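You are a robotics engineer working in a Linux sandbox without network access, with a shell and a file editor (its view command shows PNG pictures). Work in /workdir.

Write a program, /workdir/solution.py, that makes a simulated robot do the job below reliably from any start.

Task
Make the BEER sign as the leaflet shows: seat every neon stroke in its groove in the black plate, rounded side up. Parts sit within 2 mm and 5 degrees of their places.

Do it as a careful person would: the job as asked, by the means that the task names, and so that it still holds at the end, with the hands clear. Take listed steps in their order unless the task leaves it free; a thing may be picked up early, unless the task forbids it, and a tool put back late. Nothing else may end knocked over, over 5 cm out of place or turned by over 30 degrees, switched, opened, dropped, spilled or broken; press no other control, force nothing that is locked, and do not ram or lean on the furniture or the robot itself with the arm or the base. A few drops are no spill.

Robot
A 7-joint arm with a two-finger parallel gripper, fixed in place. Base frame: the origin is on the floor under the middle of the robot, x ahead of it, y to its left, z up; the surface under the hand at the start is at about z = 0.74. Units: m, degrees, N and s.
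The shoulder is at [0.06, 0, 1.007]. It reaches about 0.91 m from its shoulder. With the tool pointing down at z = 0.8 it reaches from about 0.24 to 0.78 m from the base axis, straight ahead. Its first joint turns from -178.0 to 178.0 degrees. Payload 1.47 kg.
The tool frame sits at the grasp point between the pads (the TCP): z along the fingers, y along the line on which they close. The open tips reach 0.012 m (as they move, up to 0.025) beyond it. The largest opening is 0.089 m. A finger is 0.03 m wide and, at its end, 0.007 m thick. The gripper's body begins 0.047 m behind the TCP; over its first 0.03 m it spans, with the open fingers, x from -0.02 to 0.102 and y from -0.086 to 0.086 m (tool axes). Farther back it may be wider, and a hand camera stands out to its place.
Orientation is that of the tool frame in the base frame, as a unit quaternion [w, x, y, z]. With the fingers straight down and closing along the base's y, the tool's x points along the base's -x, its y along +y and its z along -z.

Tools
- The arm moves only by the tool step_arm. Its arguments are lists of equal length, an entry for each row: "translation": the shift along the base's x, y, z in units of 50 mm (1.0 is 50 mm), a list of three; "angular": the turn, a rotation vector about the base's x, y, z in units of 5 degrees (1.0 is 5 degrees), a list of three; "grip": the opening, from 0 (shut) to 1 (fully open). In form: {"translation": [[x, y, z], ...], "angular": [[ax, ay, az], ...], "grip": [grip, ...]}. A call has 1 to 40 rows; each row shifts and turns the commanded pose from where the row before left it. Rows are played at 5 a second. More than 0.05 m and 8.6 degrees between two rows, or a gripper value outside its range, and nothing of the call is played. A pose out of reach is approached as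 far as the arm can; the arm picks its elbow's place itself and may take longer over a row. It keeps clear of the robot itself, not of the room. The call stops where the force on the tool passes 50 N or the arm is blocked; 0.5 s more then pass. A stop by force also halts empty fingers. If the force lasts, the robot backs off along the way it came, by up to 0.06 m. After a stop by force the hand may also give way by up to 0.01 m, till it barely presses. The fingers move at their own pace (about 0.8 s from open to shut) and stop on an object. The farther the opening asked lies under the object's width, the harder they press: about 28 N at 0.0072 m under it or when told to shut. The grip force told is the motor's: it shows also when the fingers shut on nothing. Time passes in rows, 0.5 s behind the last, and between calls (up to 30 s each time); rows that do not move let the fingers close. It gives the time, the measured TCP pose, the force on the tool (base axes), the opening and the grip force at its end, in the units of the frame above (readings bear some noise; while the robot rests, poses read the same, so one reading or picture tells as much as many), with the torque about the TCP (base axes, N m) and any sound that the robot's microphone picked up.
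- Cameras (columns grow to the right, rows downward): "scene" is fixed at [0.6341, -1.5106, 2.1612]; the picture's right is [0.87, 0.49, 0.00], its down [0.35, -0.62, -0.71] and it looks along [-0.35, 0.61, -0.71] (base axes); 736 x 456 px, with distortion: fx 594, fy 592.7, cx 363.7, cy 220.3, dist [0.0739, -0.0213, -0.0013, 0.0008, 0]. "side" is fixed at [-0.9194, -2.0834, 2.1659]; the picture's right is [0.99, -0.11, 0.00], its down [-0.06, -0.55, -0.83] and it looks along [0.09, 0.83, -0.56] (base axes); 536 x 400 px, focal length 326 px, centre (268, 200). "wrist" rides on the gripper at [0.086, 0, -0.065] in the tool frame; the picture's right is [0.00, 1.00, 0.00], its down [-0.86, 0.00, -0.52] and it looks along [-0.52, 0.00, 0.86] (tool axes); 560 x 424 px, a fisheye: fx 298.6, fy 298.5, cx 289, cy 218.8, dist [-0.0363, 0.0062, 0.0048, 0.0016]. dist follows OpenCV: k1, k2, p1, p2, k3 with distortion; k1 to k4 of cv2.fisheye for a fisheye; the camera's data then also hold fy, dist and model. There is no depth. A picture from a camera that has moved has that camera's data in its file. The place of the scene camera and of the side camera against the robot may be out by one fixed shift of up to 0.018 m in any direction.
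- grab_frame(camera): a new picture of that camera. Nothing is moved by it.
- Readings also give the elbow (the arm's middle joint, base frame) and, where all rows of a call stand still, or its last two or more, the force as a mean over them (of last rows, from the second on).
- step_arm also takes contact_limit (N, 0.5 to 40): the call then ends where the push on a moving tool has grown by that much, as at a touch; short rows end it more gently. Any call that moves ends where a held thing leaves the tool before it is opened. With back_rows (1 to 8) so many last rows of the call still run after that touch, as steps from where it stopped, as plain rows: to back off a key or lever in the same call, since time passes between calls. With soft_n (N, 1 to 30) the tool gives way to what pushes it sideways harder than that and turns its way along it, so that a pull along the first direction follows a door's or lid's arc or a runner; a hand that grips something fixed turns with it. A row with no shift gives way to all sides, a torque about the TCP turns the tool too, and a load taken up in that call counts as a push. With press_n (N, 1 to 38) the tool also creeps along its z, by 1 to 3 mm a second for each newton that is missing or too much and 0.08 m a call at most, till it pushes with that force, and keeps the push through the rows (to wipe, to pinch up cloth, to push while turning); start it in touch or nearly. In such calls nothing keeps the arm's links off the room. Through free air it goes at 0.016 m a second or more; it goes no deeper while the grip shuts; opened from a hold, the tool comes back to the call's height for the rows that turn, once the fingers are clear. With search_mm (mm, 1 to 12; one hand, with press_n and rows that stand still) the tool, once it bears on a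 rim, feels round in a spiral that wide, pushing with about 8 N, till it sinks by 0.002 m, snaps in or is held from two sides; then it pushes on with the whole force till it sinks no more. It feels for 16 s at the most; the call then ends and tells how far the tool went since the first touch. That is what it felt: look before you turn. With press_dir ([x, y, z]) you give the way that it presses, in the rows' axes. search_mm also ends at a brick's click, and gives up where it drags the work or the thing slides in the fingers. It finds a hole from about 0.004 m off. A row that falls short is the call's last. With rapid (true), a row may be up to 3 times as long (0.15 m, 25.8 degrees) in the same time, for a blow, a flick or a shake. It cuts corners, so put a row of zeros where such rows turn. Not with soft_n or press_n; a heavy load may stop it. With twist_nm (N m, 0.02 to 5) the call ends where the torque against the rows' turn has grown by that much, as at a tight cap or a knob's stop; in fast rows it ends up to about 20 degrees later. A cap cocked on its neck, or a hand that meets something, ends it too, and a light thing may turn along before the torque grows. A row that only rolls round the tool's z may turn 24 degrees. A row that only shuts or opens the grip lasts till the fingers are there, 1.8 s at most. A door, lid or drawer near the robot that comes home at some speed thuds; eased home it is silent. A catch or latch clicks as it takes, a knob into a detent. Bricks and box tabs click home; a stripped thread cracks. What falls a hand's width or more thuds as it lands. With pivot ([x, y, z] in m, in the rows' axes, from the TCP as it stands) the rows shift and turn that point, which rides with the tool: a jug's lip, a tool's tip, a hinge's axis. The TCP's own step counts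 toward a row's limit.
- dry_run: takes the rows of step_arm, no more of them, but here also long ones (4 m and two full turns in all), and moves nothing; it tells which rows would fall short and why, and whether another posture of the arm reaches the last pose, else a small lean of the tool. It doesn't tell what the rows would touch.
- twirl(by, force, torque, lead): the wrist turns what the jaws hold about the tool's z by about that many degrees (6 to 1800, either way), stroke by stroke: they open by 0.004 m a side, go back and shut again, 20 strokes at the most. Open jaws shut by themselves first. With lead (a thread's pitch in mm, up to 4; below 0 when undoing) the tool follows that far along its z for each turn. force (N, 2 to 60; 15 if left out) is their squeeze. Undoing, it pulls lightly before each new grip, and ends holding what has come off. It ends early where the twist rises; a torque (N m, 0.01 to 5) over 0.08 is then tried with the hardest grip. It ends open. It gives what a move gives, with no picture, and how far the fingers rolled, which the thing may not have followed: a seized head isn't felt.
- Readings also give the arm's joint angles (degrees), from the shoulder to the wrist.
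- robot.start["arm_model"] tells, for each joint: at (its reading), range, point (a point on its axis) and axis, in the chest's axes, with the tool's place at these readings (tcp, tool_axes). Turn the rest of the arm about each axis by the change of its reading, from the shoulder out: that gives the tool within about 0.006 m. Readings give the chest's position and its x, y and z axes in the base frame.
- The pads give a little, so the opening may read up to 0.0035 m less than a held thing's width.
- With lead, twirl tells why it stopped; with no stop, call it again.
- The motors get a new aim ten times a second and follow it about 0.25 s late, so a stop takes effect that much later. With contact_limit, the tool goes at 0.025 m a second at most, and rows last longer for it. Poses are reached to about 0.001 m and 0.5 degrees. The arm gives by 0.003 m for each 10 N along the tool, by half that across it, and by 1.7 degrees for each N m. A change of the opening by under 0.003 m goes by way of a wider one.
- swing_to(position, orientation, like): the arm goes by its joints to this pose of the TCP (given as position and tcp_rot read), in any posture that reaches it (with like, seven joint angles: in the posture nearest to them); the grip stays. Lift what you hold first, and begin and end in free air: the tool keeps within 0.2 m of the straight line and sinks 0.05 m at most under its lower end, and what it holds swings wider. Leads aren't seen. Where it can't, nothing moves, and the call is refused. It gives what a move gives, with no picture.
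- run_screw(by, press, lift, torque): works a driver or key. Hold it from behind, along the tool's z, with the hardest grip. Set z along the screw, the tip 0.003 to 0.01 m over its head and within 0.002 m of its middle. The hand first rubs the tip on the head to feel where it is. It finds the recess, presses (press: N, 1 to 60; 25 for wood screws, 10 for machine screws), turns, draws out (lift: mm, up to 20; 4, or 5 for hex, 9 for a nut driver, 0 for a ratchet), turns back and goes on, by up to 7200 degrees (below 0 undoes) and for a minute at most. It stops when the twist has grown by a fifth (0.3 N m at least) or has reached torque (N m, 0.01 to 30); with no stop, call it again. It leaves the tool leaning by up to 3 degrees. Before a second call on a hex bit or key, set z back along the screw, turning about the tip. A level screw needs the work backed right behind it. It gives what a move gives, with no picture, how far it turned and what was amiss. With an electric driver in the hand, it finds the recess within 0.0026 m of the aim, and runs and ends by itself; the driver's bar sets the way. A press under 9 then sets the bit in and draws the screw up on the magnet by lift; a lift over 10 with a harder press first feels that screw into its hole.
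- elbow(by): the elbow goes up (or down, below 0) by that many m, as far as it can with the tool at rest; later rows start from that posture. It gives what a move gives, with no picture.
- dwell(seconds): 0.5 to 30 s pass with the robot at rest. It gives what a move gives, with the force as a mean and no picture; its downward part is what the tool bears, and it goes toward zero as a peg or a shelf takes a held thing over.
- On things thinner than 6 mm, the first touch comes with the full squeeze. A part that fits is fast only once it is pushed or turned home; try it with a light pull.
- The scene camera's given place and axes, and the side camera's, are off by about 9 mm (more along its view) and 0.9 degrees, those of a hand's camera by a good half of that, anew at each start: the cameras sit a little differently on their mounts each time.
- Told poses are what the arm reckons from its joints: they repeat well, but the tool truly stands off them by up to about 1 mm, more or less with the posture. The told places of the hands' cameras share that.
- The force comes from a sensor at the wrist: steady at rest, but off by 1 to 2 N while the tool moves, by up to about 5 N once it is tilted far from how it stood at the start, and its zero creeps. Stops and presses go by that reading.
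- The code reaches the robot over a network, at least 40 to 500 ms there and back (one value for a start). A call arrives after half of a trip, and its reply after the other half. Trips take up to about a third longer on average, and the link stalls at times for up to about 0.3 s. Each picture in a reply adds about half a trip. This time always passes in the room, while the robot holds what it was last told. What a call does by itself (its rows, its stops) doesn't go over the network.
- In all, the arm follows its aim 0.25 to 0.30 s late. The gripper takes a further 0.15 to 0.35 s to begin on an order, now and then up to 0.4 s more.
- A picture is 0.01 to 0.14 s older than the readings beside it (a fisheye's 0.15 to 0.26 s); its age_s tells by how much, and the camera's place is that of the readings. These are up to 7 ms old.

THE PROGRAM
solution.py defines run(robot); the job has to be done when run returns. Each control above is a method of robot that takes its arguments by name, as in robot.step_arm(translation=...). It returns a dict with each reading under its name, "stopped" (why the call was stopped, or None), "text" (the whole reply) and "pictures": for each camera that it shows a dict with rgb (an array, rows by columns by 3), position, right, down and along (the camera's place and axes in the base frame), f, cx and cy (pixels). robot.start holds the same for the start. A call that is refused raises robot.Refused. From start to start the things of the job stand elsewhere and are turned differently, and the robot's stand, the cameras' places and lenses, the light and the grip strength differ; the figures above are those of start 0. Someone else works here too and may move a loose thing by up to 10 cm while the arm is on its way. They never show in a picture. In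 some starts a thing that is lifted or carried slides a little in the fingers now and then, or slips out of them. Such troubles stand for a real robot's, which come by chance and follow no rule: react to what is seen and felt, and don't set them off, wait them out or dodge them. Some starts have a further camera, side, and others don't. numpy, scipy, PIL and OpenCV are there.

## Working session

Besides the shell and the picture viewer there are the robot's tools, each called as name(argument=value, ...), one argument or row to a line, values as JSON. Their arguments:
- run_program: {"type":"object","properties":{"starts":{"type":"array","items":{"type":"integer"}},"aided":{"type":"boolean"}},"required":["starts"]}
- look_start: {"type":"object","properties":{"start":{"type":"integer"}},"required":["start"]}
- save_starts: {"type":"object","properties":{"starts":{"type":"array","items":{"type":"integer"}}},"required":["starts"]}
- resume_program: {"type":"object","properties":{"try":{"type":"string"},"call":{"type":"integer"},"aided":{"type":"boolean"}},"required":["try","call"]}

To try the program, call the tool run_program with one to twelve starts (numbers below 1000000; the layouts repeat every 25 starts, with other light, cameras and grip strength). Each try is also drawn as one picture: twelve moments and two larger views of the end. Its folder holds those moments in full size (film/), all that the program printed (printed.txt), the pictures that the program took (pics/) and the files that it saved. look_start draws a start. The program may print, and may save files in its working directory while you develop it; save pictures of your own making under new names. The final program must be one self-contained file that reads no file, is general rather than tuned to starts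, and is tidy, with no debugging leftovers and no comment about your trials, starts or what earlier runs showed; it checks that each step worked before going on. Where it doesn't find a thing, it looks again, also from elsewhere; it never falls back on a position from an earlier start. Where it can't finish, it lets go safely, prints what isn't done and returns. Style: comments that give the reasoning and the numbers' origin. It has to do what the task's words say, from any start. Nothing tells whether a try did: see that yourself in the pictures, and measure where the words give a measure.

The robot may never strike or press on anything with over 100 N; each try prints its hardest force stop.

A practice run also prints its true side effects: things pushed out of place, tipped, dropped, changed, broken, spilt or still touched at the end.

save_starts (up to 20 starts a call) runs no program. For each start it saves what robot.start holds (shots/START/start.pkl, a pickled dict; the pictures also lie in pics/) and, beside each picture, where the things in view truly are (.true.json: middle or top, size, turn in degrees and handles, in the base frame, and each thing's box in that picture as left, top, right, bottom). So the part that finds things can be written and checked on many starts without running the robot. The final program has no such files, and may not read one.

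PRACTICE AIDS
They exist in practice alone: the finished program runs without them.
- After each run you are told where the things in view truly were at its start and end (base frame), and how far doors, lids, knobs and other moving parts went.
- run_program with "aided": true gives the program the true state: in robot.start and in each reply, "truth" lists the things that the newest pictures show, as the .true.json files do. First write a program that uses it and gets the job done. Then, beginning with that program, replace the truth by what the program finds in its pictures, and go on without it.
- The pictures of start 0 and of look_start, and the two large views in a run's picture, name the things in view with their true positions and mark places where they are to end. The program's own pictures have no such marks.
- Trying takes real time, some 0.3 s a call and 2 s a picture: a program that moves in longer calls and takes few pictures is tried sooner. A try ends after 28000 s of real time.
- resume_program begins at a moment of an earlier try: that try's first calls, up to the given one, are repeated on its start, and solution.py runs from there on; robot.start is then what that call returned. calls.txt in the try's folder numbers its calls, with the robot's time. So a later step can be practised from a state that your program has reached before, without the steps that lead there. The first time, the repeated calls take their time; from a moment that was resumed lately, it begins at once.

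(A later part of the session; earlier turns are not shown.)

```bash
cd /workdir && cat src/e_plan.py
```

```text
# ---------------------------------------------------------------------------
# Planning: where to hold a stroke, and how to get there
# ---------------------------------------------------------------------------

TIP_HEIGHT = 6.3        # tips over a held stroke's foot: they must stay out of the 5 deep groove
CARRY_HEIGHT = 29.0     # a carried stroke's foot over the table; seated strokes reach to 23
FINGER_HALF, FINGER_THICKNESS = 15.0, 7.5

# Frames on the plate's edge, y outwards, where a lying stroke can be rolled off; the straight ends do best.
BRINKS = np.array([pose(rz=turn) @ pose(along, 160) for along in (0, 35, -35) for turn in (90, -90)]
                  + [pose(rz=turn + more) @ pose(y=143) for more in (0, 22, -22) for turn in (180, 0)])


def span(low, high, step):
    return np.linspace(low, high, int(abs(high - low) / step) + 2)


@lru_cache
def hand_points(opening):
    """The hand above the fingers, in the tool frame: the links, the body with the camera, the wrist."""
    links = [box((-18, 0, 18), span(-half, half, 18), heights) for half, heights in (
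        (opening / 2 + 22, (-18,)), (opening / 2 + 42, (-34,)), (opening / 4.4 + 66, (-52, -72, -95)))]
    return np.vstack(links + [box(span(-22, 114, 20), span(-42, 42, 20), (-47,)),
                              box(span(-40, 114, 20), span(-42, 42, 20), span(-77, -115, 25)),
                              box(span(-55, 55, 25), span(-55, 55, 25), span(-130, -320, 40))])


def finger_points(width, opening):
    """The outline of the room that the fingers' ends sweep between these two openings."""
    across = span(width / 2, opening / 2 + FINGER_THICKNESS, 4)
    return box(span(-FINGER_HALF, FINGER_HALF, 4), np.r_[across, -across], tip_depth(width) - np.array([0, 8, 16]))


class Grasp:
    """A way to hold a stroke. site lies on the ground, midway between the fingers, x along them.

    tips is the height of the fingers' lowest corner, play how much wider they are before they shut.
    """

    def __init__(self, site, width, cost, seats=False, pitch=0.0, roll=0.0, tips=2.0, play=9.0):
        self.width, self.opening, self.seats = width, width + play, seats
        # Rolled fingers tilt the stroke as they shut, so that costs more than pitched ones.
        self.cost = cost + (not seats) * (8 + abs(pitch) / 10 + abs(roll) / 4 + tips + (9 - play))
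        self.pads = site @ pose(z=9)
        tips += abs(np.sin(np.radians([pitch, roll]))) @ [FINGER_HALF, self.opening / 2 + FINGER_THICKNESS]
        # Pitched fingers hold with their lower corners, so those go to the site.
        self.tool = (site @ pose(np.clip(-pitch / 3.5, -8, 8), 0, tips, rx=roll) @ pose(ry=pitch)
                     @ FINGERS_DOWN @ pose(z=-tip_depth(width)))


def grasp_sites(shape):
    """(site, width, cost, whether upright fingers can seat the stroke so) for a kind of stroke.

    To be seated, a stroke must show a cut end to the camera, which sees up to 100 along the tool's x.
    """
    turns = (np.eye(4), HALF_TURN)
    if shape is BOW:
        # Across both legs; or, just to fetch it, by one leg or between a leg's end and the bend.
        sites = [(pose(x=-6), BOW_WIDTH, 0, True)]
        for side in (-1, 1):
            sites.append((pose(-12, BOW_RADIUS * side), WIDTH, 1, False))
            for angle, cost in ((41.5, 5), (53, 8)):    # at 41.5 the two contacts lie right opposite
                outer, frame = BOW_RADIUS + WIDTH / 2, pose(rz=angle * side)
                corner, bend = moved(inv(frame), [-BOW_LEG, outer * side, 0]), [0, -outer * side, 0]
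                sites.append((frame @ pose(*(corner + bend) / 2), abs(corner[1]) + outer, cost, False))
        return [(site @ turn, *rest) for site, *rest in sites for turn in turns]
    if shape is ARC:
        # Flat pads span the curve, which adds 0.8 to the width.
        return [(pose(y=-ARC_RADIUS, rz=np.degrees(-way * s / ARC_RADIUS)) @ pose(y=ARC_RADIUS - 0.4) @ turn,
                 WIDTH + 0.8, abs(s) / 15, s > 0)
                for s in (8, 22, 36, -20) for way, turn in zip((1, -1), turns)]
    offsets = {UPRIGHT: (0, 14, -14, 27, -27), LEG: (0, -7, -14), BAR: (-3, -9, 1), LINE: (50, 65, 80, 25, 0, -30)}
    sites = [(turn @ pose(x=x), WIDTH, rank / 2, shape.length / 2 - x < 100)
             for rank, x in enumerate(offsets[shape]) for turn in turns]
    if shape.length < FULL_OPENING - 20:
        sites += [(turn @ pose(rz=90), shape.length, 1.5, False) for turn in turns]
    return sites


@lru_cache
def grasps(shape, lying):
    """All ways to hold a stroke, the best first. Leaning adds reach; high tips and little play need less room."""
    sites = grasp_sites(shape)
    if lying:
        # Its seat is the brink, where the fingers must push near its middle.
        sites = [(inv(LYING) @ site, max(width, HEIGHT), cost, width == WIDTH and abs(site[0, 3]) < 28)
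                 for site, width, cost, _ in sites]
    ways = []
    for site, width, cost, seats in sites:
        ways += seats * [Grasp(site, width, cost, True, tips=2.0 if lying else TIP_HEIGHT)]
        ways += [Grasp(site, width, cost, False, pitch, roll) for pitch in range(-48, 49, 8)
                 for roll in ((0, 7, -7, 14, -14) if width < 10 else (0,))]
        ways += [Grasp(site, width, cost, tips=tips, play=4.0) for tips in ((2, 4) if lying else (2, 7, 10, 12.5))]
    if shape is BOW:
        # No finger fits between the two bows of the B, so one is seated by a leg. The leg is shorter
        # than a finger is wide; pitched by 22, the inner finger passes over the bend.
        ways += [Grasp(pose(-11, BOW_RADIUS * side), WIDTH, 1, True, -22, tips=TIP_HEIGHT - 0.3) for side in (-1, 1)]
    return sorted(ways, key=lambda grasp: grasp.cost)


def slid(shape, pivot, by):
    """The change of pose of a stroke that slides so far between the pads, whose frame on it is pivot."""
    if shape is ARC:
        return pose(y=-ARC_RADIUS, rz=np.degrees(by / ARC_RADIUS)) @ pose(y=ARC_RADIUS)
    return pivot @ pose(x=by) @ inv(pivot)


def level(place, grasp):
    """A held stroke's pose without its tilt, taken out about its foot under the pads."""
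    foot = grasp.pads[:3, 3] * [1, 1, 0]
    return pose(*moved(place, foot), rz=bearing(place[:3, 0])) @ pose(*-foot)


class Room:
    """What is known of the work place, in the base frame."""

    def __init__(self, plate):
        self.plate, self.table = plate, raised(plate, -PLATE_TOP)
        self.leaflet = self.table @ pose(y=160)     # until it is seen: as near as the mat lets it stand
        self.reels, self.loose = [], []
        self.seated = {}                            # the stroke for each groove that is done
        self.tried = []                             # grasps that did not do for the present groove

    @property
    def strokes(self):
        return self.loose + list(self.seated.values())

    def forget(self, stroke):
        self.loose = [s for s in self.loose if s is not stroke]
        self.seated = {groove: s for groove, s in self.seated.items() if s is not stroke}

    def follow_plate(self, plate):
        """The plate lies loose on its mat: take its new pose if a corner has clearly moved."""
        change = inv(self.plate) @ plate
        change = self.plate @ pose(*change[:2, 3], rz=bearing(change[:3, 0])) @ inv(self.plate)
        corners = moved(self.plate, box((-140, 140), (-70, 70), (0,)))
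        if norm(moved(change, corners) - corners, axis=1).max() > 1.8:
            dbg('!! plate moved', six(inv(self.plate) @ plate))
            self.plate = change @ self.plate
            for stroke in self.seated.values():
                stroke.pose = change @ stroke.pose

    def on_plate(self, core):
        return plate_distance(moved(inv(self.plate), core)).min() < WIDTH / 2 + 2

    def headroom(self, points):
        """How far these points keep over the table, the mat and the plate."""
        local = moved(inv(self.table), points)
        ground = np.where(plate_distance(moved(inv(self.plate), points)) < 1, PLATE_TOP, 2 * (mat_distance(local) < 0))
        return (local[:, 2] - ground).min()

    def is_bare(self, points, gap, margin):
        """Whether these points are over the bare table and keep a margin from other strokes."""
        local = moved(inv(self.table), points)
        return (mat_distance(local).min() > 8 and table_distance(local).max() < -25
                and plate_distance(moved(inv(self.plate), points)).min() > 8
                and gap(points) > margin and self.clearance(points) > 15)

    def clearance(self, points):
        """How far these points keep from the leaflet, the reels and the robot's own base."""
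        x, y, z = moved(inv(self.leaflet), points).T
        face = (z * LEAFLET_RIDGE - y * LEAFLET_HEIGHT) / np.hypot(LEAFLET_RIDGE, LEAFLET_HEIGHT)
        gaps = [np.max([abs(x) - LEAFLET_HALF, face, z - LEAFLET_HEIGHT], axis=0),
                norm((points - SHOULDER)[:, :2], axis=1) - 85]
        gaps += [np.maximum(norm((points - reel)[:, :2], axis=1) - REEL_RADIUS, z - REEL_HEIGHT)
                 for reel in self.reels]
        return np.min(gaps)

    def allows(self, tool, opening=0.0, margin=6.0, floor=CARRY_HEIGHT):
        if spare_reach(tool) < 6 or abs(twist(tool)) > 160:
            return False
        hand = moved(tool, hand_points(opening))
        return self.clearance(hand) > margin and hand[:, 2].min() > self.table[2, 3] + floor

    def others(self, stroke):
        """A function that tells how far points keep from all strokes but this one."""
        cores = [s.core for s in self.strokes if s is not stroke]
        tree = cKDTree(np.vstack(cores + [SHOULDER]))
        return lambda points: tree.query(points)[0].min() - WIDTH / 2

    def seat_for(self, groove, grasp, gap):
        """The seated pose to aim at with this grasp, or None if the hand has no room there."""
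        turns = (np.eye(4), HALF_TURN) if groove.shape.straight else (np.eye(4),)
        fingers = finger_points(grasp.width, grasp.width + 5)
        seats = [self.plate @ groove.seat @ turn for turn in turns]
        seats = [seat for seat in seats if self.allows(seat @ grasp.tool, grasp.opening)
                 and gap(moved(seat @ grasp.tool, fingers)) > 1.0]
        return min(seats, key=lambda seat: abs(twist(seat @ grasp.tool)), default=None)

    def brink_for(self, shape, grasp, gap):
        """Where to lay a stroke that is to be stood up: its middle 3 inside the plate's edge; or None."""
        fingers = moved(LYING @ grasp.tool, finger_points(HEIGHT, HEIGHT + 5))
        lying, standing = Stroke(shape, pose(y=-3) @ LYING).core, Stroke(shape, pose(0, 5, -10)).core
        for brink in self.plate @ (BRINKS[:2] if shape is LINE else BRINKS):
            if (self.allows(brink @ LYING @ grasp.tool, grasp.opening, 15)
                    and gap(moved(brink, np.r_[fingers - [0, 3, 1], fingers + [0, 5, -1]])) > 1.5
                    and gap(moved(brink, np.r_[lying, standing])) > WIDTH
                    and self.headroom(moved(brink, standing)) > 3):
                return brink @ pose(y=-3) @ LYING
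        return None

    def beside(self, stroke, grasp, seat):
        """A pose on the plate's flat top right by the groove, on the side with more room."""
        shifts = [(6, 7), (6, -7)] if stroke.shape is BOW else [(0, 9), (0, -9)]
        gap, fingers = self.others(stroke), moved(grasp.tool, finger_points(grasp.width, grasp.width + 5))
        return max((seat @ pose(x, y, GROOVE_DEPTH) for x, y in shifts),
                   key=lambda p: min(gap(moved(p, fingers)), 10) + 3 * min(gap(Stroke(stroke.shape, p).core), 8))

    def best_grasp(self, stroke, groove, gap, to_seat=False):
        """(cost, grasp, seat) for a stroke, or None. seat is None if it must be taken anew on the way."""
        best = None
        for grasp in grasps(stroke.shape, stroke.lying):
            if (best and grasp.cost > best[0]) or (to_seat and not grasp.seats):
                break
            tool = stroke.pose @ grasp.tool
            if not self.allows(tool, grasp.opening):
                continue
            fingers = moved(tool, finger_points(grasp.width, grasp.opening))
            room = gap(fingers)
            if room < 0.7 or self.headroom(fingers) < 0.3:
                continue
            seat = None
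            if grasp.seats:
                seat = self.brink_for(stroke.shape, grasp, gap) if stroke.lying else self.seat_for(groove, grasp, gap)
            cost = (grasp.cost + 10 * (grasp.seats and seat is None) + (twist(tool) / 130) ** 2
                    + max(0.0, 4 - room) + 6 * self.tried.count(grasp))
            if not (to_seat and seat is None) and not (best and cost > best[0]):
                best = (cost, grasp, seat)
        return best

    def free_spot(self, stroke, held, opening, groove):
        """A bare place on the table to set a held stroke down, from where it can be taken on; or None."""
        spots = moved(self.table, box(span(-520, 520, 25), span(-160, 200, 25), (0,)))
        spots = spots[np.argsort(norm(spots - stroke.middle, axis=1) + 1.5 * norm(spots - self.plate[:3, 3], axis=1))]
        gap = self.others(stroke)
        own = np.r_[stroke.shape.line[::8], moved(inv(held), finger_points(opening - 9, opening))[::5]]
        for margin in (22, 8):
            for spot in spots:
                for turn in (0, 30, -30, 60, -60, 90, -90, 135, -135, 180):
                    there = Stroke(stroke.shape, pose(*spot, rz=bearing(stroke.pose[:3, 0]) + turn) @ stroke.posture)
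                    if (self.is_bare(moved(there.pose, own), gap, margin) and self.allows(there.pose @ inv(held), opening)
                            and self.best_grasp(there, groove, gap, True)):
                        return there.pose
        return None

    def way_out(self, stroke, groove):
        """How the shut fingers can push a stroke lengthways into the open: (start, end, its new pose); or None."""
        gap = self.others(stroke)
        ground = pose(*stroke.middle[:2], stroke.bottom, rz=bearing(stroke.pose[:3, 0]))
        behind = np.ptp(stroke.shape.line[:, 0]) / 2 + FINGER_HALF + 5
        for length, turn, side, flip in product(range(10, 100, 10), (0, 180), (0, 5, -5), (0, 180)):
            frame = ground @ pose(rz=turn)
            start = frame @ pose(-behind, side, 3 + tip_depth(0), rz=flip) @ FINGERS_DOWN
            shifts = span(0, length + 10, 5)[:, None, None] * frame[:3, 0]
            fingers, core = (np.vstack(points + shifts) for points in (moved(start, finger_points(0, 0)), stroke.core))
            end, there = pose(*(length + 10) * frame[:3, 0]) @ start, pose(*length * frame[:3, 0]) @ stroke.pose
            # The stroke may graze what is beside it; the fingers may not.
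            if (gap(fingers) > 1.5 and self.headroom(fingers) > 0.3 and gap(core) > 0 and self.headroom(core) > -3
                    and self.allows(start) and self.allows(end)
                    and self.best_grasp(Stroke(stroke.shape, there), groove, gap)):
                return start, end, pose(*5 * frame[:3, 0]) @ there      # 5 farther than needed
        return None

    def upending(self, bow):
        """(grasp, frame on the ground, pose) for standing a bow on the ends of its legs, at the frame's origin.

        It has to be turned by more than 70 to stay up. The hand can lean by 22 with its camera
        underneath and by 58 the other way. The fingers keep just short of the legs' ends.
        """
        ways = (Grasp(pose(x=1.2), BOW_WIDTH, 0, pitch=22), Grasp(pose(x=-5.3, rz=180), BOW_WIDTH, 0, pitch=-58))
        for turn, grasp in product((0, 45, -45, 90, -90, 135, -135), ways):
            frame = bow.pose @ pose(rz=turn) @ pose(x=26)       # from there it falls to about where it is
            place = frame @ pose(ry=-80) @ pose(x=BOW_LEG)
            if all(self.allows(p @ grasp.tool, grasp.opening, floor=HEIGHT + 4) for p in (bow.pose, place)):
                return grasp, frame, place
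        raise Setback("the hand has no room to turn the bow over")

    def groove_for(self, stroke, groove):
        """The groove that a stroke is to end in: this one, if it fits there."""
        return next(g for g in [groove, *GROOVES] if g.shape is stroke.shape and self.seated.get(g, stroke) is stroke)

    def next_move(self, groove):
        """The next step towards filling a groove: (stroke, grasp, seat), or (stroke, None, way out)."""
        def plan(stroke):
            return self.best_grasp(stroke, self.groove_for(stroke, groove), self.others(stroke))

        # Whatever has come to lie on the plate is in the way, and goes first.
        strokes = [s for s in self.loose if self.on_plate(s.core)] or [s for s in self.loose if s.shape is groove.shape]
        if not strokes:
            raise Setback("no stroke for it is in sight")
        plans = {stroke: found for stroke in strokes if (found := plan(stroke))}
        if plans:
            stroke = min(plans, key=lambda s: plans[s][0])
            return stroke, *plans[stroke][1:]
        # It is hemmed in. If it can't be pushed clear, a neighbour has to make room, even a seated one.
        if way := self.way_out(strokes[0], self.groove_for(strokes[0], groove)):
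            return strokes[0], None, way
        gaps = {other: cKDTree(other.core).query(strokes[0].core)[0].min() for other in self.strokes}
        for other in sorted(gaps, key=gaps.get):
            if gaps[other] < 2 * FINGER_HALF and (found := plan(other)):
                return other, found[1], None
        raise Setback("the fingers have no room at the stroke")

    def fingertips_on(self, point, way, near):
        """The tool with its shut tips on a point, turned little from the pose near; or None."""
        tools = [pose(*(point + tip_depth(0) * UP), rz=way + turn) @ FINGERS_DOWN for turn in (0, 180, 90, -90)]
        along, across = ([tool for tool in part if self.allows(tool)] for part in (tools[:2], tools[2:]))
        return min(along or across, key=lambda tool: abs(twist(tool) - twist(near)), default=None)

    def route(self, arm, goal, load=np.zeros((1, 3))):
        """The poses by way of which the hand, with these points of its load, gets to goal."""
        points = np.r_[hand_points(60.0), load]

        def room_on(stops):
            poses = [p for a, b in zip(stops, stops[1:]) for p in arm.path(b, 25, a)]
            return min(self.clearance(moved(p, points)) for p in poses)

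        enough = min(15.0, *(self.clearance(moved(end, points)) - 1 for end in (arm.aim, goal)))
        height = max(arm.aim[2, 3], goal[2, 3]) - self.table[2, 3]
        spots = moved(self.table, box(span(-450, 450, 60), span(-150, 150, 50), (height,)))
        spots = spots[np.argsort(norm(spots - arm.aim[:3, 3], axis=1) + norm(spots - goal[:3, 3], axis=1))]
        best = (room_on([arm.aim, goal]), [goal])
        for spot in spots:
            if best[0] >= enough:
                break
            # Go to a spot in the open without turning, turn there, and go on.
            stops = [pose(*(spot - end[:3, 3])) @ end for end in (arm.aim, goal)]
            stops = [stop @ pose(rz=np.clip(twist(stop), -155, 155) - twist(stop)) for stop in stops]
            if all(spare_reach(stop) > 6 for stop in stops):
                best = max(best, (room_on([arm.aim] + stops + [goal]), stops + [goal]), key=lambda r: r[0])
        return best[1]

    def viewpoint(self, point, distance, turn=0.0, slant=0.0):
        """A tool pose that shows a point clear of the fingers, at about this slant from straight down; or None."""
        way = bearing(point - SHOULDER) + turn
        for more in (0, 10, -10, -20, 20, -30, 30, -40, 40):
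            # The middle of the picture's free part lies 15 off the tool's z, towards the fingers.
            tool = pose(rz=way) @ pose(ry=min(slant - 15 - more, 25)) @ FINGERS_DOWN
            tool[:3, 3] = point - moved(tool, NOMINAL_CAMERA + distance * pose(ry=-15)[:3, 2])
            if self.allows(tool, margin=25):
                return tool
        return None
```

```bash
cd /workdir && cat src/f_job.py
```

```text
# ---------------------------------------------------------------------------
# The job
# ---------------------------------------------------------------------------

TABLE_HEIGHT = 740.0    # as told; the plate's top is then seen and felt
TRIES = 14              # for each groove; moving a stroke counts as one, a setback as two
SETBACKS = 20           # in all, before the job is given up

# Places on the table (plate axes) whose pictures from 320 away cover all of it steeply.
SURVEY = ((-240, 200), (-470, 200), (-470, -80), (-240, -80), (0, -110),
          (240, -80), (470, -80), (470, 200), (240, 200))


class Job:
    def __init__(self, robot):
        self.robot, self.arm = robot, Arm(robot)
        self.camera = Camera(self.arm)
        self.room = None
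        self.held = None        # the pose of the held stroke in the tool frame
        self.surveys = 0

    # Moving

    def travel(self, goal, load=np.zeros((1, 3)), **options):
        """To goal, round the leaflet; two rows of rest let the picture catch up. False if it fell short."""
        arm, room = self.arm, self.room
        if arm.wound_up() and not arm.holding:
            dbg('!! wound up', arm.reply["joint angles"])
            way = bearing(room.table[:3, 3] - SHOULDER)
            arm.move(*room.route(arm, facing(way)))
            arm.face(way)
        return arm.move(*room.route(arm, goal, load), rest=2, **options)

    def go(self, goal, *load, **options):
        if not self.travel(goal, *load, **options):
            raise Setback("the arm did not get there")

    def touch(self, goal, force):
        """Straight to goal until the push has grown by force; how far over goal that ended."""
        self.arm.push(goal, contact_limit=force)
        return self.over(goal)

    def over(self, goal):
        return self.arm.tool[2, 3] - goal[2, 3]

    def lean(self, depth):
        """Aim so far under where the tool is, which sets how hard it bears down."""
        self.arm.push(raised(self.arm.aim, self.over(self.arm.aim) - depth), rest=1)

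    def release(self, opening):
        """Open the fingers and draw them up clear of all strokes."""
        arm = self.arm
        arm.holding = False
        arm.set_grip(opening)
        if arm.opening < opening - 2:
            arm.set_grip(opening)
        tips = arm.tool[2, 3] - tip_depth(0) - self.room.table[2, 3]
        arm.move(raised(arm.aim, max(CARRY_HEIGHT + 5 - tips, 20)), step=10)

    def let_go(self):
        """After a setback: lower what is still held until it stands, and free the hand."""
        if self.arm.holding:
            self.arm.holding = False
            self.touch(raised(self.arm.aim, -60), 4)
        self.release(self.arm.opening + 4)

    # Looking

    def look_at(self, point, distance, turn=0.0, slant=0.0):
        """A list with a picture of the point; an empty one if the hand has no room to take it."""
        tool = self.room.viewpoint(point, distance, turn, slant)
        if tool is None:
            return []
        self.travel(tool, grip=0)
        return [self.camera.look()]

    def sight_plate(self):
        """Rough poses of the plate: from the start's picture, then from looks all over the front."""
        top = TABLE_HEIGHT + PLATE_TOP
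        yield spot_plate(self.camera.view(self.robot.start["pictures"]["wrist"]), top)
        for way in (0, 50, -50, 100, -100):
            self.arm.face(way)
            yield spot_plate(self.camera.look(), top)

    def find_plate(self):
        """Find the plate and, on it, the camera's true mount."""
        arm, camera = self.arm, self.camera
        for plate in self.sight_plate():
            if plate is None:
                continue
            way = bearing(plate[:3, 3] - SHOULDER)
            arm.face(way)
            arm.move(camera_over(plate[:3, 3], 300, way, 25), grip=0, rest=6)
            views = [camera.look()]
            plate = spot_plate(views[0], plate[2, 3])
            if plate is None:
                continue
            middle = plate[:3, 3]
            way = bearing(middle - SHOULDER)
            # Turned and leaned far enough to tell the mount's errors from the plate's pose.
            for turn, out, height, lean in ((0, 30, 140, 0), (-90, 0, 220, 25), (-110, 40, 130, 0),
                                            (90, 0, 220, 25), (110, 40, 130, 0), (60, 110, 190, -15)):
                arm.move(camera_over(middle + out * heading(way + turn), height, way + turn, lean), rest=2)
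                views.append(camera.look())
            plate, support = calibrate(camera, views, plate)
            dbg('cal', six(plate), support, six(camera.mount), camera.lens)
            if support > 0.55:      # a true fit has about 0.9
                break
        else:
            raise Setback("the black plate was not found")
        # Pictures from above leave the height open by about 1, so feel it on the flat between line and arc.
        felt = []
        for y in (97, -97):
            tool = Room(plate).fingertips_on(moved(plate, [0, y, 0]), bearing(plate[:3, 0]), arm.aim)
            if tool is not None:
                arm.move(raised(tool, 25), raised(tool, 6))
                felt.append(self.touch(raised(tool, -8), 4) - 8)
                arm.move(raised(tool, 35))
        dbg('felt', np.array(felt))
        rise = np.mean([height for height in felt if abs(height) < 4] or [0])
        camera.mount = inv(views[1].told) @ raised(views[1].eye, rise)
        self.room = Room(raised(plate, rise))
        note('cal', (self.room.plate, camera.mount, camera.lens, None))

    def find_leaflet(self):
        """The pictures taken to find the leaflet, which the hand must keep off."""
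        room, views = self.room, []
        for x in (0, -120, 120):
            for view in self.look_at(moved(room.table, [x, 170, 0]), 320):
                views.append(view)
                score, leaflet = spot_leaflet(view, room.table)
                dbg('leaflet', score, six(inv(room.table) @ leaflet))
                if score > 15:      # its edge scores 30 to 40
                    room.leaflet = leaflet
                    return views
        return views

    def inspect(self, stroke):
        """The stroke as it shows close up, from above and from both sides; or None."""
        across = bearing(stroke.pose[:3, 0]) + 90 - bearing(stroke.middle - SHOULDER)
        left, right = sorted(np.clip(wrap(across + turn), -140, 140) for turn in (0, 180))
        views = []
        # The last two stand in for sides that are out of reach.
        for turn, slant in ((left, 35), ((left + right) / 2, 10), (right, 35), (40, 20), (-40, 20)):
            if len(views) < 3:
                views += self.look_at(stroke.middle, 160 + stroke.shape.length / 6, turn, slant)
        return fit_stroke(views, stroke, self.room) if views else None

    def find_again(self, stroke):
        stroke = self.inspect(stroke)
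        if stroke is None:
            raise Setback("the stroke is not where it was put")
        self.room.loose.append(stroke)

    def check_seated(self, top):
        """Take strokes off the done list that are neither seen nor felt in their grooves."""
        for groove, stroke in list(self.room.seated.items()):
            if not top.shows(stroke):
                dbg('!! not shown', groove.name)
                self.look_at(stroke.middle, 160)
                if not self.press(stroke):
                    del self.room.seated[groove]

    def survey(self):
        """Look over the whole table and bring all that is known of it up to date."""
        room = self.room
        views = self.look_at(room.plate[:3, 3], 300)
        if views and self.surveys:
            rough = spot_plate(views[0], room.plate[2, 3])
            guesses = [room.plate] + ([] if rough is None else [rough, rough @ HALF_TURN])
            fit = fit_plate(views[0], guesses, room.strokes)
            dbg('plate', fit.support, six(inv(room.plate) @ fit.pose))
            if fit.support > 0.5:
                room.follow_plate(fit.pose)
        views += self.find_leaflet()
        aside = (0, 45, -45)[self.surveys % 3]      # glare or a neighbour may hide a stroke from one place
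        for x, y in SURVEY:
            views += self.look_at(moved(room.table, [x + aside, y, 0]), 320)
        top = TopView(views, room)
        cv2.imwrite('top%d.png' % len(_R.log), top.rgb[::-1, :, ::-1].clip(0, 255).astype(np.uint8))  # dbg
        room.reels, room.loose = top.reels, [stroke for stroke in room.loose if top.shows(stroke)]
        self.check_seated(top)
        missing = [groove.shape for groove in GROOVES]
        for stroke in room.strokes:
            missing.remove(stroke.shape)
        for match, stroke in top.new_strokes(missing, room.strokes)[:len(missing) + 3]:
            # The kit is laid out standing; what turns up later may have fallen.
            if stroke.shape in missing and (self.surveys or match < GOOD_MATCH or room.headroom(stroke.core) < 3):
                stroke = self.inspect(stroke)
            if stroke and stroke.shape in missing:
                missing.remove(stroke.shape)
                room.loose.append(stroke)
        self.surveys += 1
        dbg('survey', len(views), 'missing', [s.name for s in missing])

    def find_in_hand(self, view, shape, grasp, guess, slack):
        """Where the held stroke is. The pads fix its side and its way, but it may slide and roll in them."""
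        spread = (2, 0.7, 0.05, 3, 0.2, 0.3) if shape.straight else (2, 1, 0.05, 0.2, 0.2, 2)
        fits = {slide: Fit([view], [view.clear], guess @ slid(shape, grasp.pads, slide), EDGES[shape], shape.colour,
                           spread, (4, 3, 2), pivot=grasp.pads) for slide in range(-slack, slack + 1, 2)}
        # Only some 15 points on a cut end tell of a slide, so a long one needs several of them.
        return fits[max(fits, key=lambda slide: -(~fits[slide].agree).sum() - 0.4 * abs(slide))]

    # Handling

    def pick(self, stroke, grasp):
        arm, shape = self.arm, stroke.shape
        self.go(stroke.pose @ grasp.tool @ pose(z=-45), grip=grasp.opening)
        view = self.camera.look()
        fit = Fit([view], [view.clear], stroke.pose, EDGES[shape], shape.colour,
                  (4, 4, 0.05, 0.05, 0.05, 6), (8, 5, 3, 2), 2.0, inv(stroke.posture))
        dbg(' look', fit.change[[0, 1, 5, 6]], fit.support, end_support(shape, fit))
        note('fit', (shape.name, fit.pose))
        # Only its end tells if it has been moved lengthways.
        if fit.support < 0.5 * stroke.support or (end_support(shape, fit) < 0.3 and not stroke.inspected):
            raise Setback("the stroke is not where it was")
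        if not self.room.on_plate(stroke.core):      # there, one picture may mistake a neighbour's edges
            stroke.pose = fit.pose
        tool = stroke.pose @ grasp.tool
        arm.move(pose(*17 * (stroke.pose @ grasp.pads)[:3, 2]) @ tool)
        if self.touch(tool, 5) > 2.5:
            raise Setback("the fingers met something")
        # A bow held across its diagonal touches at two points only and may spring out, so it gets some 8 N.
        gentle = shape is BOW and grasp.width > BOW_WIDTH
        arm.set_grip(max(0.0, grasp.width - (3.7 if gentle else 16)))
        dbg(' grip', arm.opening, grasp.width, six(inv(tool) @ arm.tool))
        # A stroke that leans on another is taken for a lying one, and is narrower.
        if not (6 if stroke.lying else grasp.width - 3) < arm.opening < grasp.width + 3:
            raise Setback("the fingers did not shut on the stroke")
        # The pads centre the stroke sideways; along them it stays where it stood.
        short = (inv(tool) @ arm.tool)[:3, 3]
        self.held, arm.holding = inv(tool @ pose(short[0], 0, short[2])) @ stroke.pose, True

    def carry(self, stroke, place):
        """Lift the held stroke and take it over a place; a long one higher, as its ends may sag."""
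        arm, shape = self.arm, stroke.shape
        height = self.room.table[2, 3] + CARRY_HEIGHT + shape.length / 40
        arm.move(raised(arm.aim, max(height - Stroke(shape, arm.tool @ self.held).bottom, 5)), step=10)
        self.go(raised(place, height - Stroke(shape, place).bottom) @ inv(self.held),
                moved(self.held, shape.line[::10]), step=20)

    def set_aside(self, stroke, groove):
        """Set the held stroke down on a free part of the table, or else where it came from."""
        opening = round(self.arm.opening) + 9
        spot = self.room.free_spot(stroke, self.held, opening, groove)
        stroke = Stroke(stroke.shape, stroke.pose if spot is None else spot)
        self.carry(stroke, stroke.pose)
        dbg(' aside', moved(inv(self.room.table), stroke.middle))
        self.touch(raised(stroke.pose @ inv(self.held), -6), 4)
        self.release(opening)
        return stroke

    def stand_up(self, stroke, grasp, place):
        """Turn a stroke that is held on its side into one that is held upright.

        It is laid on the plate's edge and eased over it, foot first. In the drop of 10 it turns
        on to its foot, 5 from the edge, and the outer finger keeps it from turning farther.
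        """
        arm, tool = self.arm, raised(place @ grasp.tool, -1)
        self.carry(stroke, place)
        self.touch(raised(place @ inv(self.held), -3), 3)
        arm.holding = False
        arm.set_grip(HEIGHT + 5)
        arm.push(tool, pose(*-8 * place[:3, 2]) @ tool, step=1, rest=2)
        arm.set_grip(0)
        dbg(' stood', arm.opening)
        if abs(arm.opening - WIDTH) > 2:
            raise Setback("the stroke did not come to stand")
        stroke = Stroke(stroke.shape, place @ inv(LYING) @ pose(0, 8, -10))
        self.held, arm.holding = inv(arm.tool) @ stroke.pose, True
        return stroke

    def nudge(self, start, end):
        """Bring the shut fingers down to start and push on to end."""
        self.go(raised(start, 35), grip=0)
        if self.touch(start, 4) > 2:
            raise Setback("the fingers met something")
        self.touch(end, 5)
        short = (end - self.arm.tool)[:2, 3]
        dbg(' nudge', short)
        self.arm.move(raised(self.arm.aim, 35), step=10)
        if norm(short) > 8:
            raise Setback("the stroke did not give way")

    def is_round_on_top(self, stroke):
        """Feel a standing stroke, as it looks much the same upside down.

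        With the tips 3 to 4 under its top, a light pinch reads under 7 on the round side and the
        full 8 on the foot. Any deeper, both read 8; any higher or harder, the pads slide off.
        """
        arm, (centre, along, _) = self.arm, stroke.shape.stations(1.0)
        i = 3 if stroke.shape is BOW else len(centre) // 2
        tool = self.room.fingertips_on(moved(stroke.pose, centre[i] + HEIGHT * UP),
                                       bearing(stroke.pose[:3, :3] @ along[i]), arm.aim)
        if tool is None:
            return True
        self.go(raised(tool, 18), grip=0)
        height = self.touch(raised(tool, -6), 2) - 6
        if abs(height) > 3.5:
            raise Setback("the stroke is not where it was put")
        arm.move(raised(tool, 4), grip=WIDTH + 10, rest=3)
        pinch = raised(tool, height - 3.55)
        for _ in range(8):
            arm.move(raised(pinch, 2), pinch, step=2)
            if abs(self.over(pinch)) < 0.42:
                break
        arm.set_grip(WIDTH - 2.5)
        width = arm.opening
        dbg(' feel', stroke.shape.name, height, self.over(tool) - height, width)
        self.release(WIDTH + 10)
        return width < 7.5

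    def tip_over(self, stroke):
        """Tip a stroke that stands upside down: a straight one on to its side, a bow by way of its ends on to its foot."""
        frame, tips, fallen = stroke.pose @ pose(y=WIDTH / 2, rz=90), 10.5, stroke.pose @ pose(y=-12)
        if stroke.shape is BOW:
            grasp, frame, place = self.room.upending(stroke)
            self.pick(stroke, grasp)
            self.carry(stroke, place)
            self.touch(raised(place @ inv(self.held), -4), 2)
            self.release(grasp.opening)
            self.arm.move(raised(self.arm.aim, 25))
            tips, fallen = 28, frame @ pose(x=-HEIGHT - BOW_LEG, rz=180)
        start = self.room.fingertips_on(moved(frame, [FINGER_HALF + 6, 0, tips]), bearing(frame[:3, 1]), self.arm.aim)
        if start is None:
            raise Setback("the fingers have no room at the stroke")
        self.nudge(start, pose(*-31 * frame[:3, 0]) @ start)
        return Stroke(stroke.shape, fallen)

    def steer(self, goal, ends):
        """Come down to goal until the stroke's ends lie true: the joints' friction leaves up to 1 each time."""
        for attempt in range(6):
            self.arm.move(raised(goal, 2), goal, step=3)
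            miss = (moved(self.arm.tool, ends) - moved(goal, ends))[:, :2]
            if norm(miss, axis=1).max() < 0.3 + 0.06 * attempt + norm(ends, axis=1).max() / 600:
                break

    def take_aim(self, stroke, grasp, seat):
        """The tool pose that seats the held stroke (seat is in the plate's frame); or None.

        The stroke is stood on the plate beside its groove. That levels it in the fingers, and one
        picture then shows both at the same depth, so the camera's errors cancel.
        """
        arm, room, shape = self.arm, self.room, stroke.shape
        rest = room.beside(stroke, grasp, room.plate @ seat) @ inv(self.held)
        arm.move(raised(rest, arm.aim[2, 3] - rest[2, 3]))
        arm.push(raised(rest, -3), step=4, contact_limit=14)
        self.lean(1.0)
        if self.over(rest) > 4:     # it stands on something, or the pads hold little more than its round top
            dbg('!! rest high', self.over(rest))
            return None
        view = self.camera.look()
        plate = fit_plate(view, [room.plate], [Stroke(shape, view.tool @ self.held), *room.strokes])
        if plate.support < 0.4:
            dbg('!! plate lost', plate.support)
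            return None
        guess = level(inv(plate.pose) @ view.tool @ self.held, grasp)
        fit = self.find_in_hand(view, shape, grasp, plate.pose @ raised(guess, -guess[2, 3]), 8)
        dbg(' rest', self.over(rest), arm.force[2], six(inv(view.tool @ self.held) @ fit.pose)[[0, 1, 5]], fit.support, end_support(shape, fit), 'plate', six(inv(room.plate) @ plate.pose)[[0, 1, 2, 5]], plate.support)
        note('fit', (shape.name, fit.pose)); note('plate', plate.pose)
        self.held = inv(view.tool) @ level(fit.pose, grasp)
        room.follow_plate(plate.pose)
        return plate.pose @ seat @ inv(self.held)

    def push_in(self, stroke, grasp, goal):
        """Push the held stroke into its groove; True if it went down to the floor.

        No push is much over 10 N, as the plate starts to slide on its mat from about 20.
        """
        arm, ends = self.arm, moved(self.held, stroke.shape.line[[0, -1]])
        def err(): return (moved(inv(goal @ self.held) @ arm.tool, ends) - stroke.shape.line[[0, -1]]).ravel()[[0, 1, 4]].round(1), round(float(self.over(goal)), 1), arm.force.round()  # dbg
        arm.move(raised(arm.aim, 4))
        self.steer(raised(goal, GROOVE_DEPTH + 1.5), ends)
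        arm.push(raised(goal, 1.8))
        dbg(' push', *err())
        if self.over(goal) > 3.2:
            # It is on the rim: rub it lengthways, sideways and round until its lead-in catches.
            turn = np.degrees(2.0 / norm(ends, axis=1).max())
            shifts = [pose(x=2), pose(x=-2), pose(y=1.5), pose(y=-1.5), pose(rz=turn), pose(rz=-turn), pose()]
            top, pads = self.over(goal) - 1.5, self.held @ grasp.pads
            arm.push(*[raised(goal @ pads @ shift @ inv(pads), top - k / 6) for k, shift in enumerate(shifts)], step=1.5)
            dbg(' wiggle', *err())
            if self.over(goal) > 3.2:
                return False
        self.touch(raised(goal, -3), 12)
        dbg(' home', *err())
        return self.over(goal) < 1.2

    def seat(self, stroke, grasp, seat):
        """Carry the held stroke to its seat and leave it there. False if it is still in the hand."""
        room, shape = self.room, stroke.shape
        self.carry(stroke, seat)
        seat = inv(room.plate) @ seat
        # Before coming down among the others: has it slid in the fingers, has the plate moved?
        view = self.camera.look()
        fit = self.find_in_hand(view, shape, grasp, view.tool @ self.held, 12)
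        plate = fit_plate(view, [room.plate], [Stroke(shape, fit.pose), *room.strokes])
        dbg(' hand', six(inv(view.tool @ self.held) @ fit.pose)[[0, 1, 3, 5]], fit.support, end_support(shape, fit), 'plate', plate.support)
        note('fit', (shape.name, fit.pose)); note('plate', plate.pose)
        if fit.support < 0.25 or plate.support < 0.4:
            return False
        self.held = inv(view.tool) @ level(fit.pose, grasp)
        room.follow_plate(plate.pose)
        for _ in range(3):
            goal = self.take_aim(stroke, grasp, seat)
            if goal is None:
                break
            if self.push_in(stroke, grasp, goal):
                self.lean(0.3)
                self.release(grasp.width + 5)
                stroke.pose = room.plate @ seat
                return True
            self.arm.move(raised(goal, GROOVE_DEPTH + 8), step=10)
        return False

    def press(self, stroke):
        """Press a stroke home with the shut fingertips; True if it is felt to be down at both ends."""
        arm, shape = self.arm, stroke.shape
        centre, along, _ = shape.stations(1.0)
        for i in ([len(centre) // 2] if shape.length < 60 else [14, -15]):
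            tool = self.room.fingertips_on(moved(stroke.pose, centre[i] + HEIGHT * UP),
                                           bearing(stroke.pose[:3, :3] @ along[i]), arm.aim)
            if tool is None:
                continue
            arm.move(raised(tool, 9), grip=0, rest=3)
            height = self.touch(raised(tool, -7), 8) - 7
            arm.move(raised(tool, 10))
            dbg(' press', np.array([height]))
            # A seated stroke feels some 0.4 low, give or take the arm's 1; one on the rim 3 to 5 high.
            if not -2.6 < height < 1.4:
                return False
        return True

    # The order of work

    def fill(self, groove):
        """One step towards filling a groove: seat a stroke in it, or make one ready for that."""
        room = self.room
        stroke, grasp, seat = room.next_move(groove)
        own = room.groove_for(stroke, groove)
        # A stroke that had to be looked for may have tumbled, unless it is as broad as an arc.
        tumbled = stroke.inspected and stroke.shape is not ARC
        dbg(groove.name, 'takes', stroke.shape.name, 'at', moved(inv(room.table), stroke.middle).round(), *(('cost', grasp.cost, 'lean', split(stroke.pose @ grasp.tool)[1][:2].round(), 'w', grasp.width) if grasp else ()))
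        room.forget(stroke)     # after a setback it has to be found anew
        if grasp is None:
            start, end, stroke.pose = seat
            self.nudge(start, end)
            self.find_again(stroke)
            return
        room.tried.append(grasp)
        self.pick(stroke, grasp)
        if seat is not None and stroke.lying:
            stroke = self.stand_up(stroke, grasp, seat)
        elif seat is not None and own is groove and not tumbled:
            if not self.seat(stroke, grasp, seat):
                self.set_aside(stroke, own)
                raise Setback("the stroke did not go in")
            if not self.press(stroke):
                raise Setback("the stroke is not down in its groove")
            room.seated[groove], room.tried = stroke, []
            return
        stroke = self.set_aside(stroke, own)
        room.tried.remove(grasp)
        if stroke.lying:
            self.find_again(stroke)
        elif tumbled and not self.is_round_on_top(stroke):
            self.find_again(self.tip_over(stroke))
        else:
            room.loose.append(stroke)

    def work(self):
        self.find_plate()
        room, known, setbacks = self.room, False, 0
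        for _ in range(2):      # a second round for what the last look finds amiss
            tries = dict.fromkeys(GROOVES, 0)
            while groove := next((g for g in GROOVES if g not in room.seated and tries[g] < TRIES), None):
                try:
                    if not known:
                        self.survey()
                    known = True
                    keep(self)  # dbg
                    self.fill(groove)
                    tries[groove] += 1
                except Setback as setback:
                    dbg('SETBACK', setback)
                    print(f"{groove.name}: {setback}; looking again")
                    self.let_go()
                    keep(self)  # dbg
                    tries[groove] += 2
                    known, setbacks = False, setbacks + 1
                    if setbacks == SETBACKS:
                        raise
            views = [view for x in (-80, 80) for view in self.look_at(moved(room.plate, [x, 0, 0]), 320)]
            self.check_seated(TopView(views, room))
            if len(room.seated) == len(GROOVES):
                return
            known = False


def run(robot):
    job = Job(robot)
    try:
        job.work()
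    except (Setback, robot.Refused) as trouble:
        print(f"Stopped: {trouble}")
        if job.room:
            job.let_go()
    left = [groove.name for groove in GROOVES if not job.room or groove not in job.room.seated]
    print("Not done: " + ", ".join(left) if left else "All 18 strokes are seated.")
```

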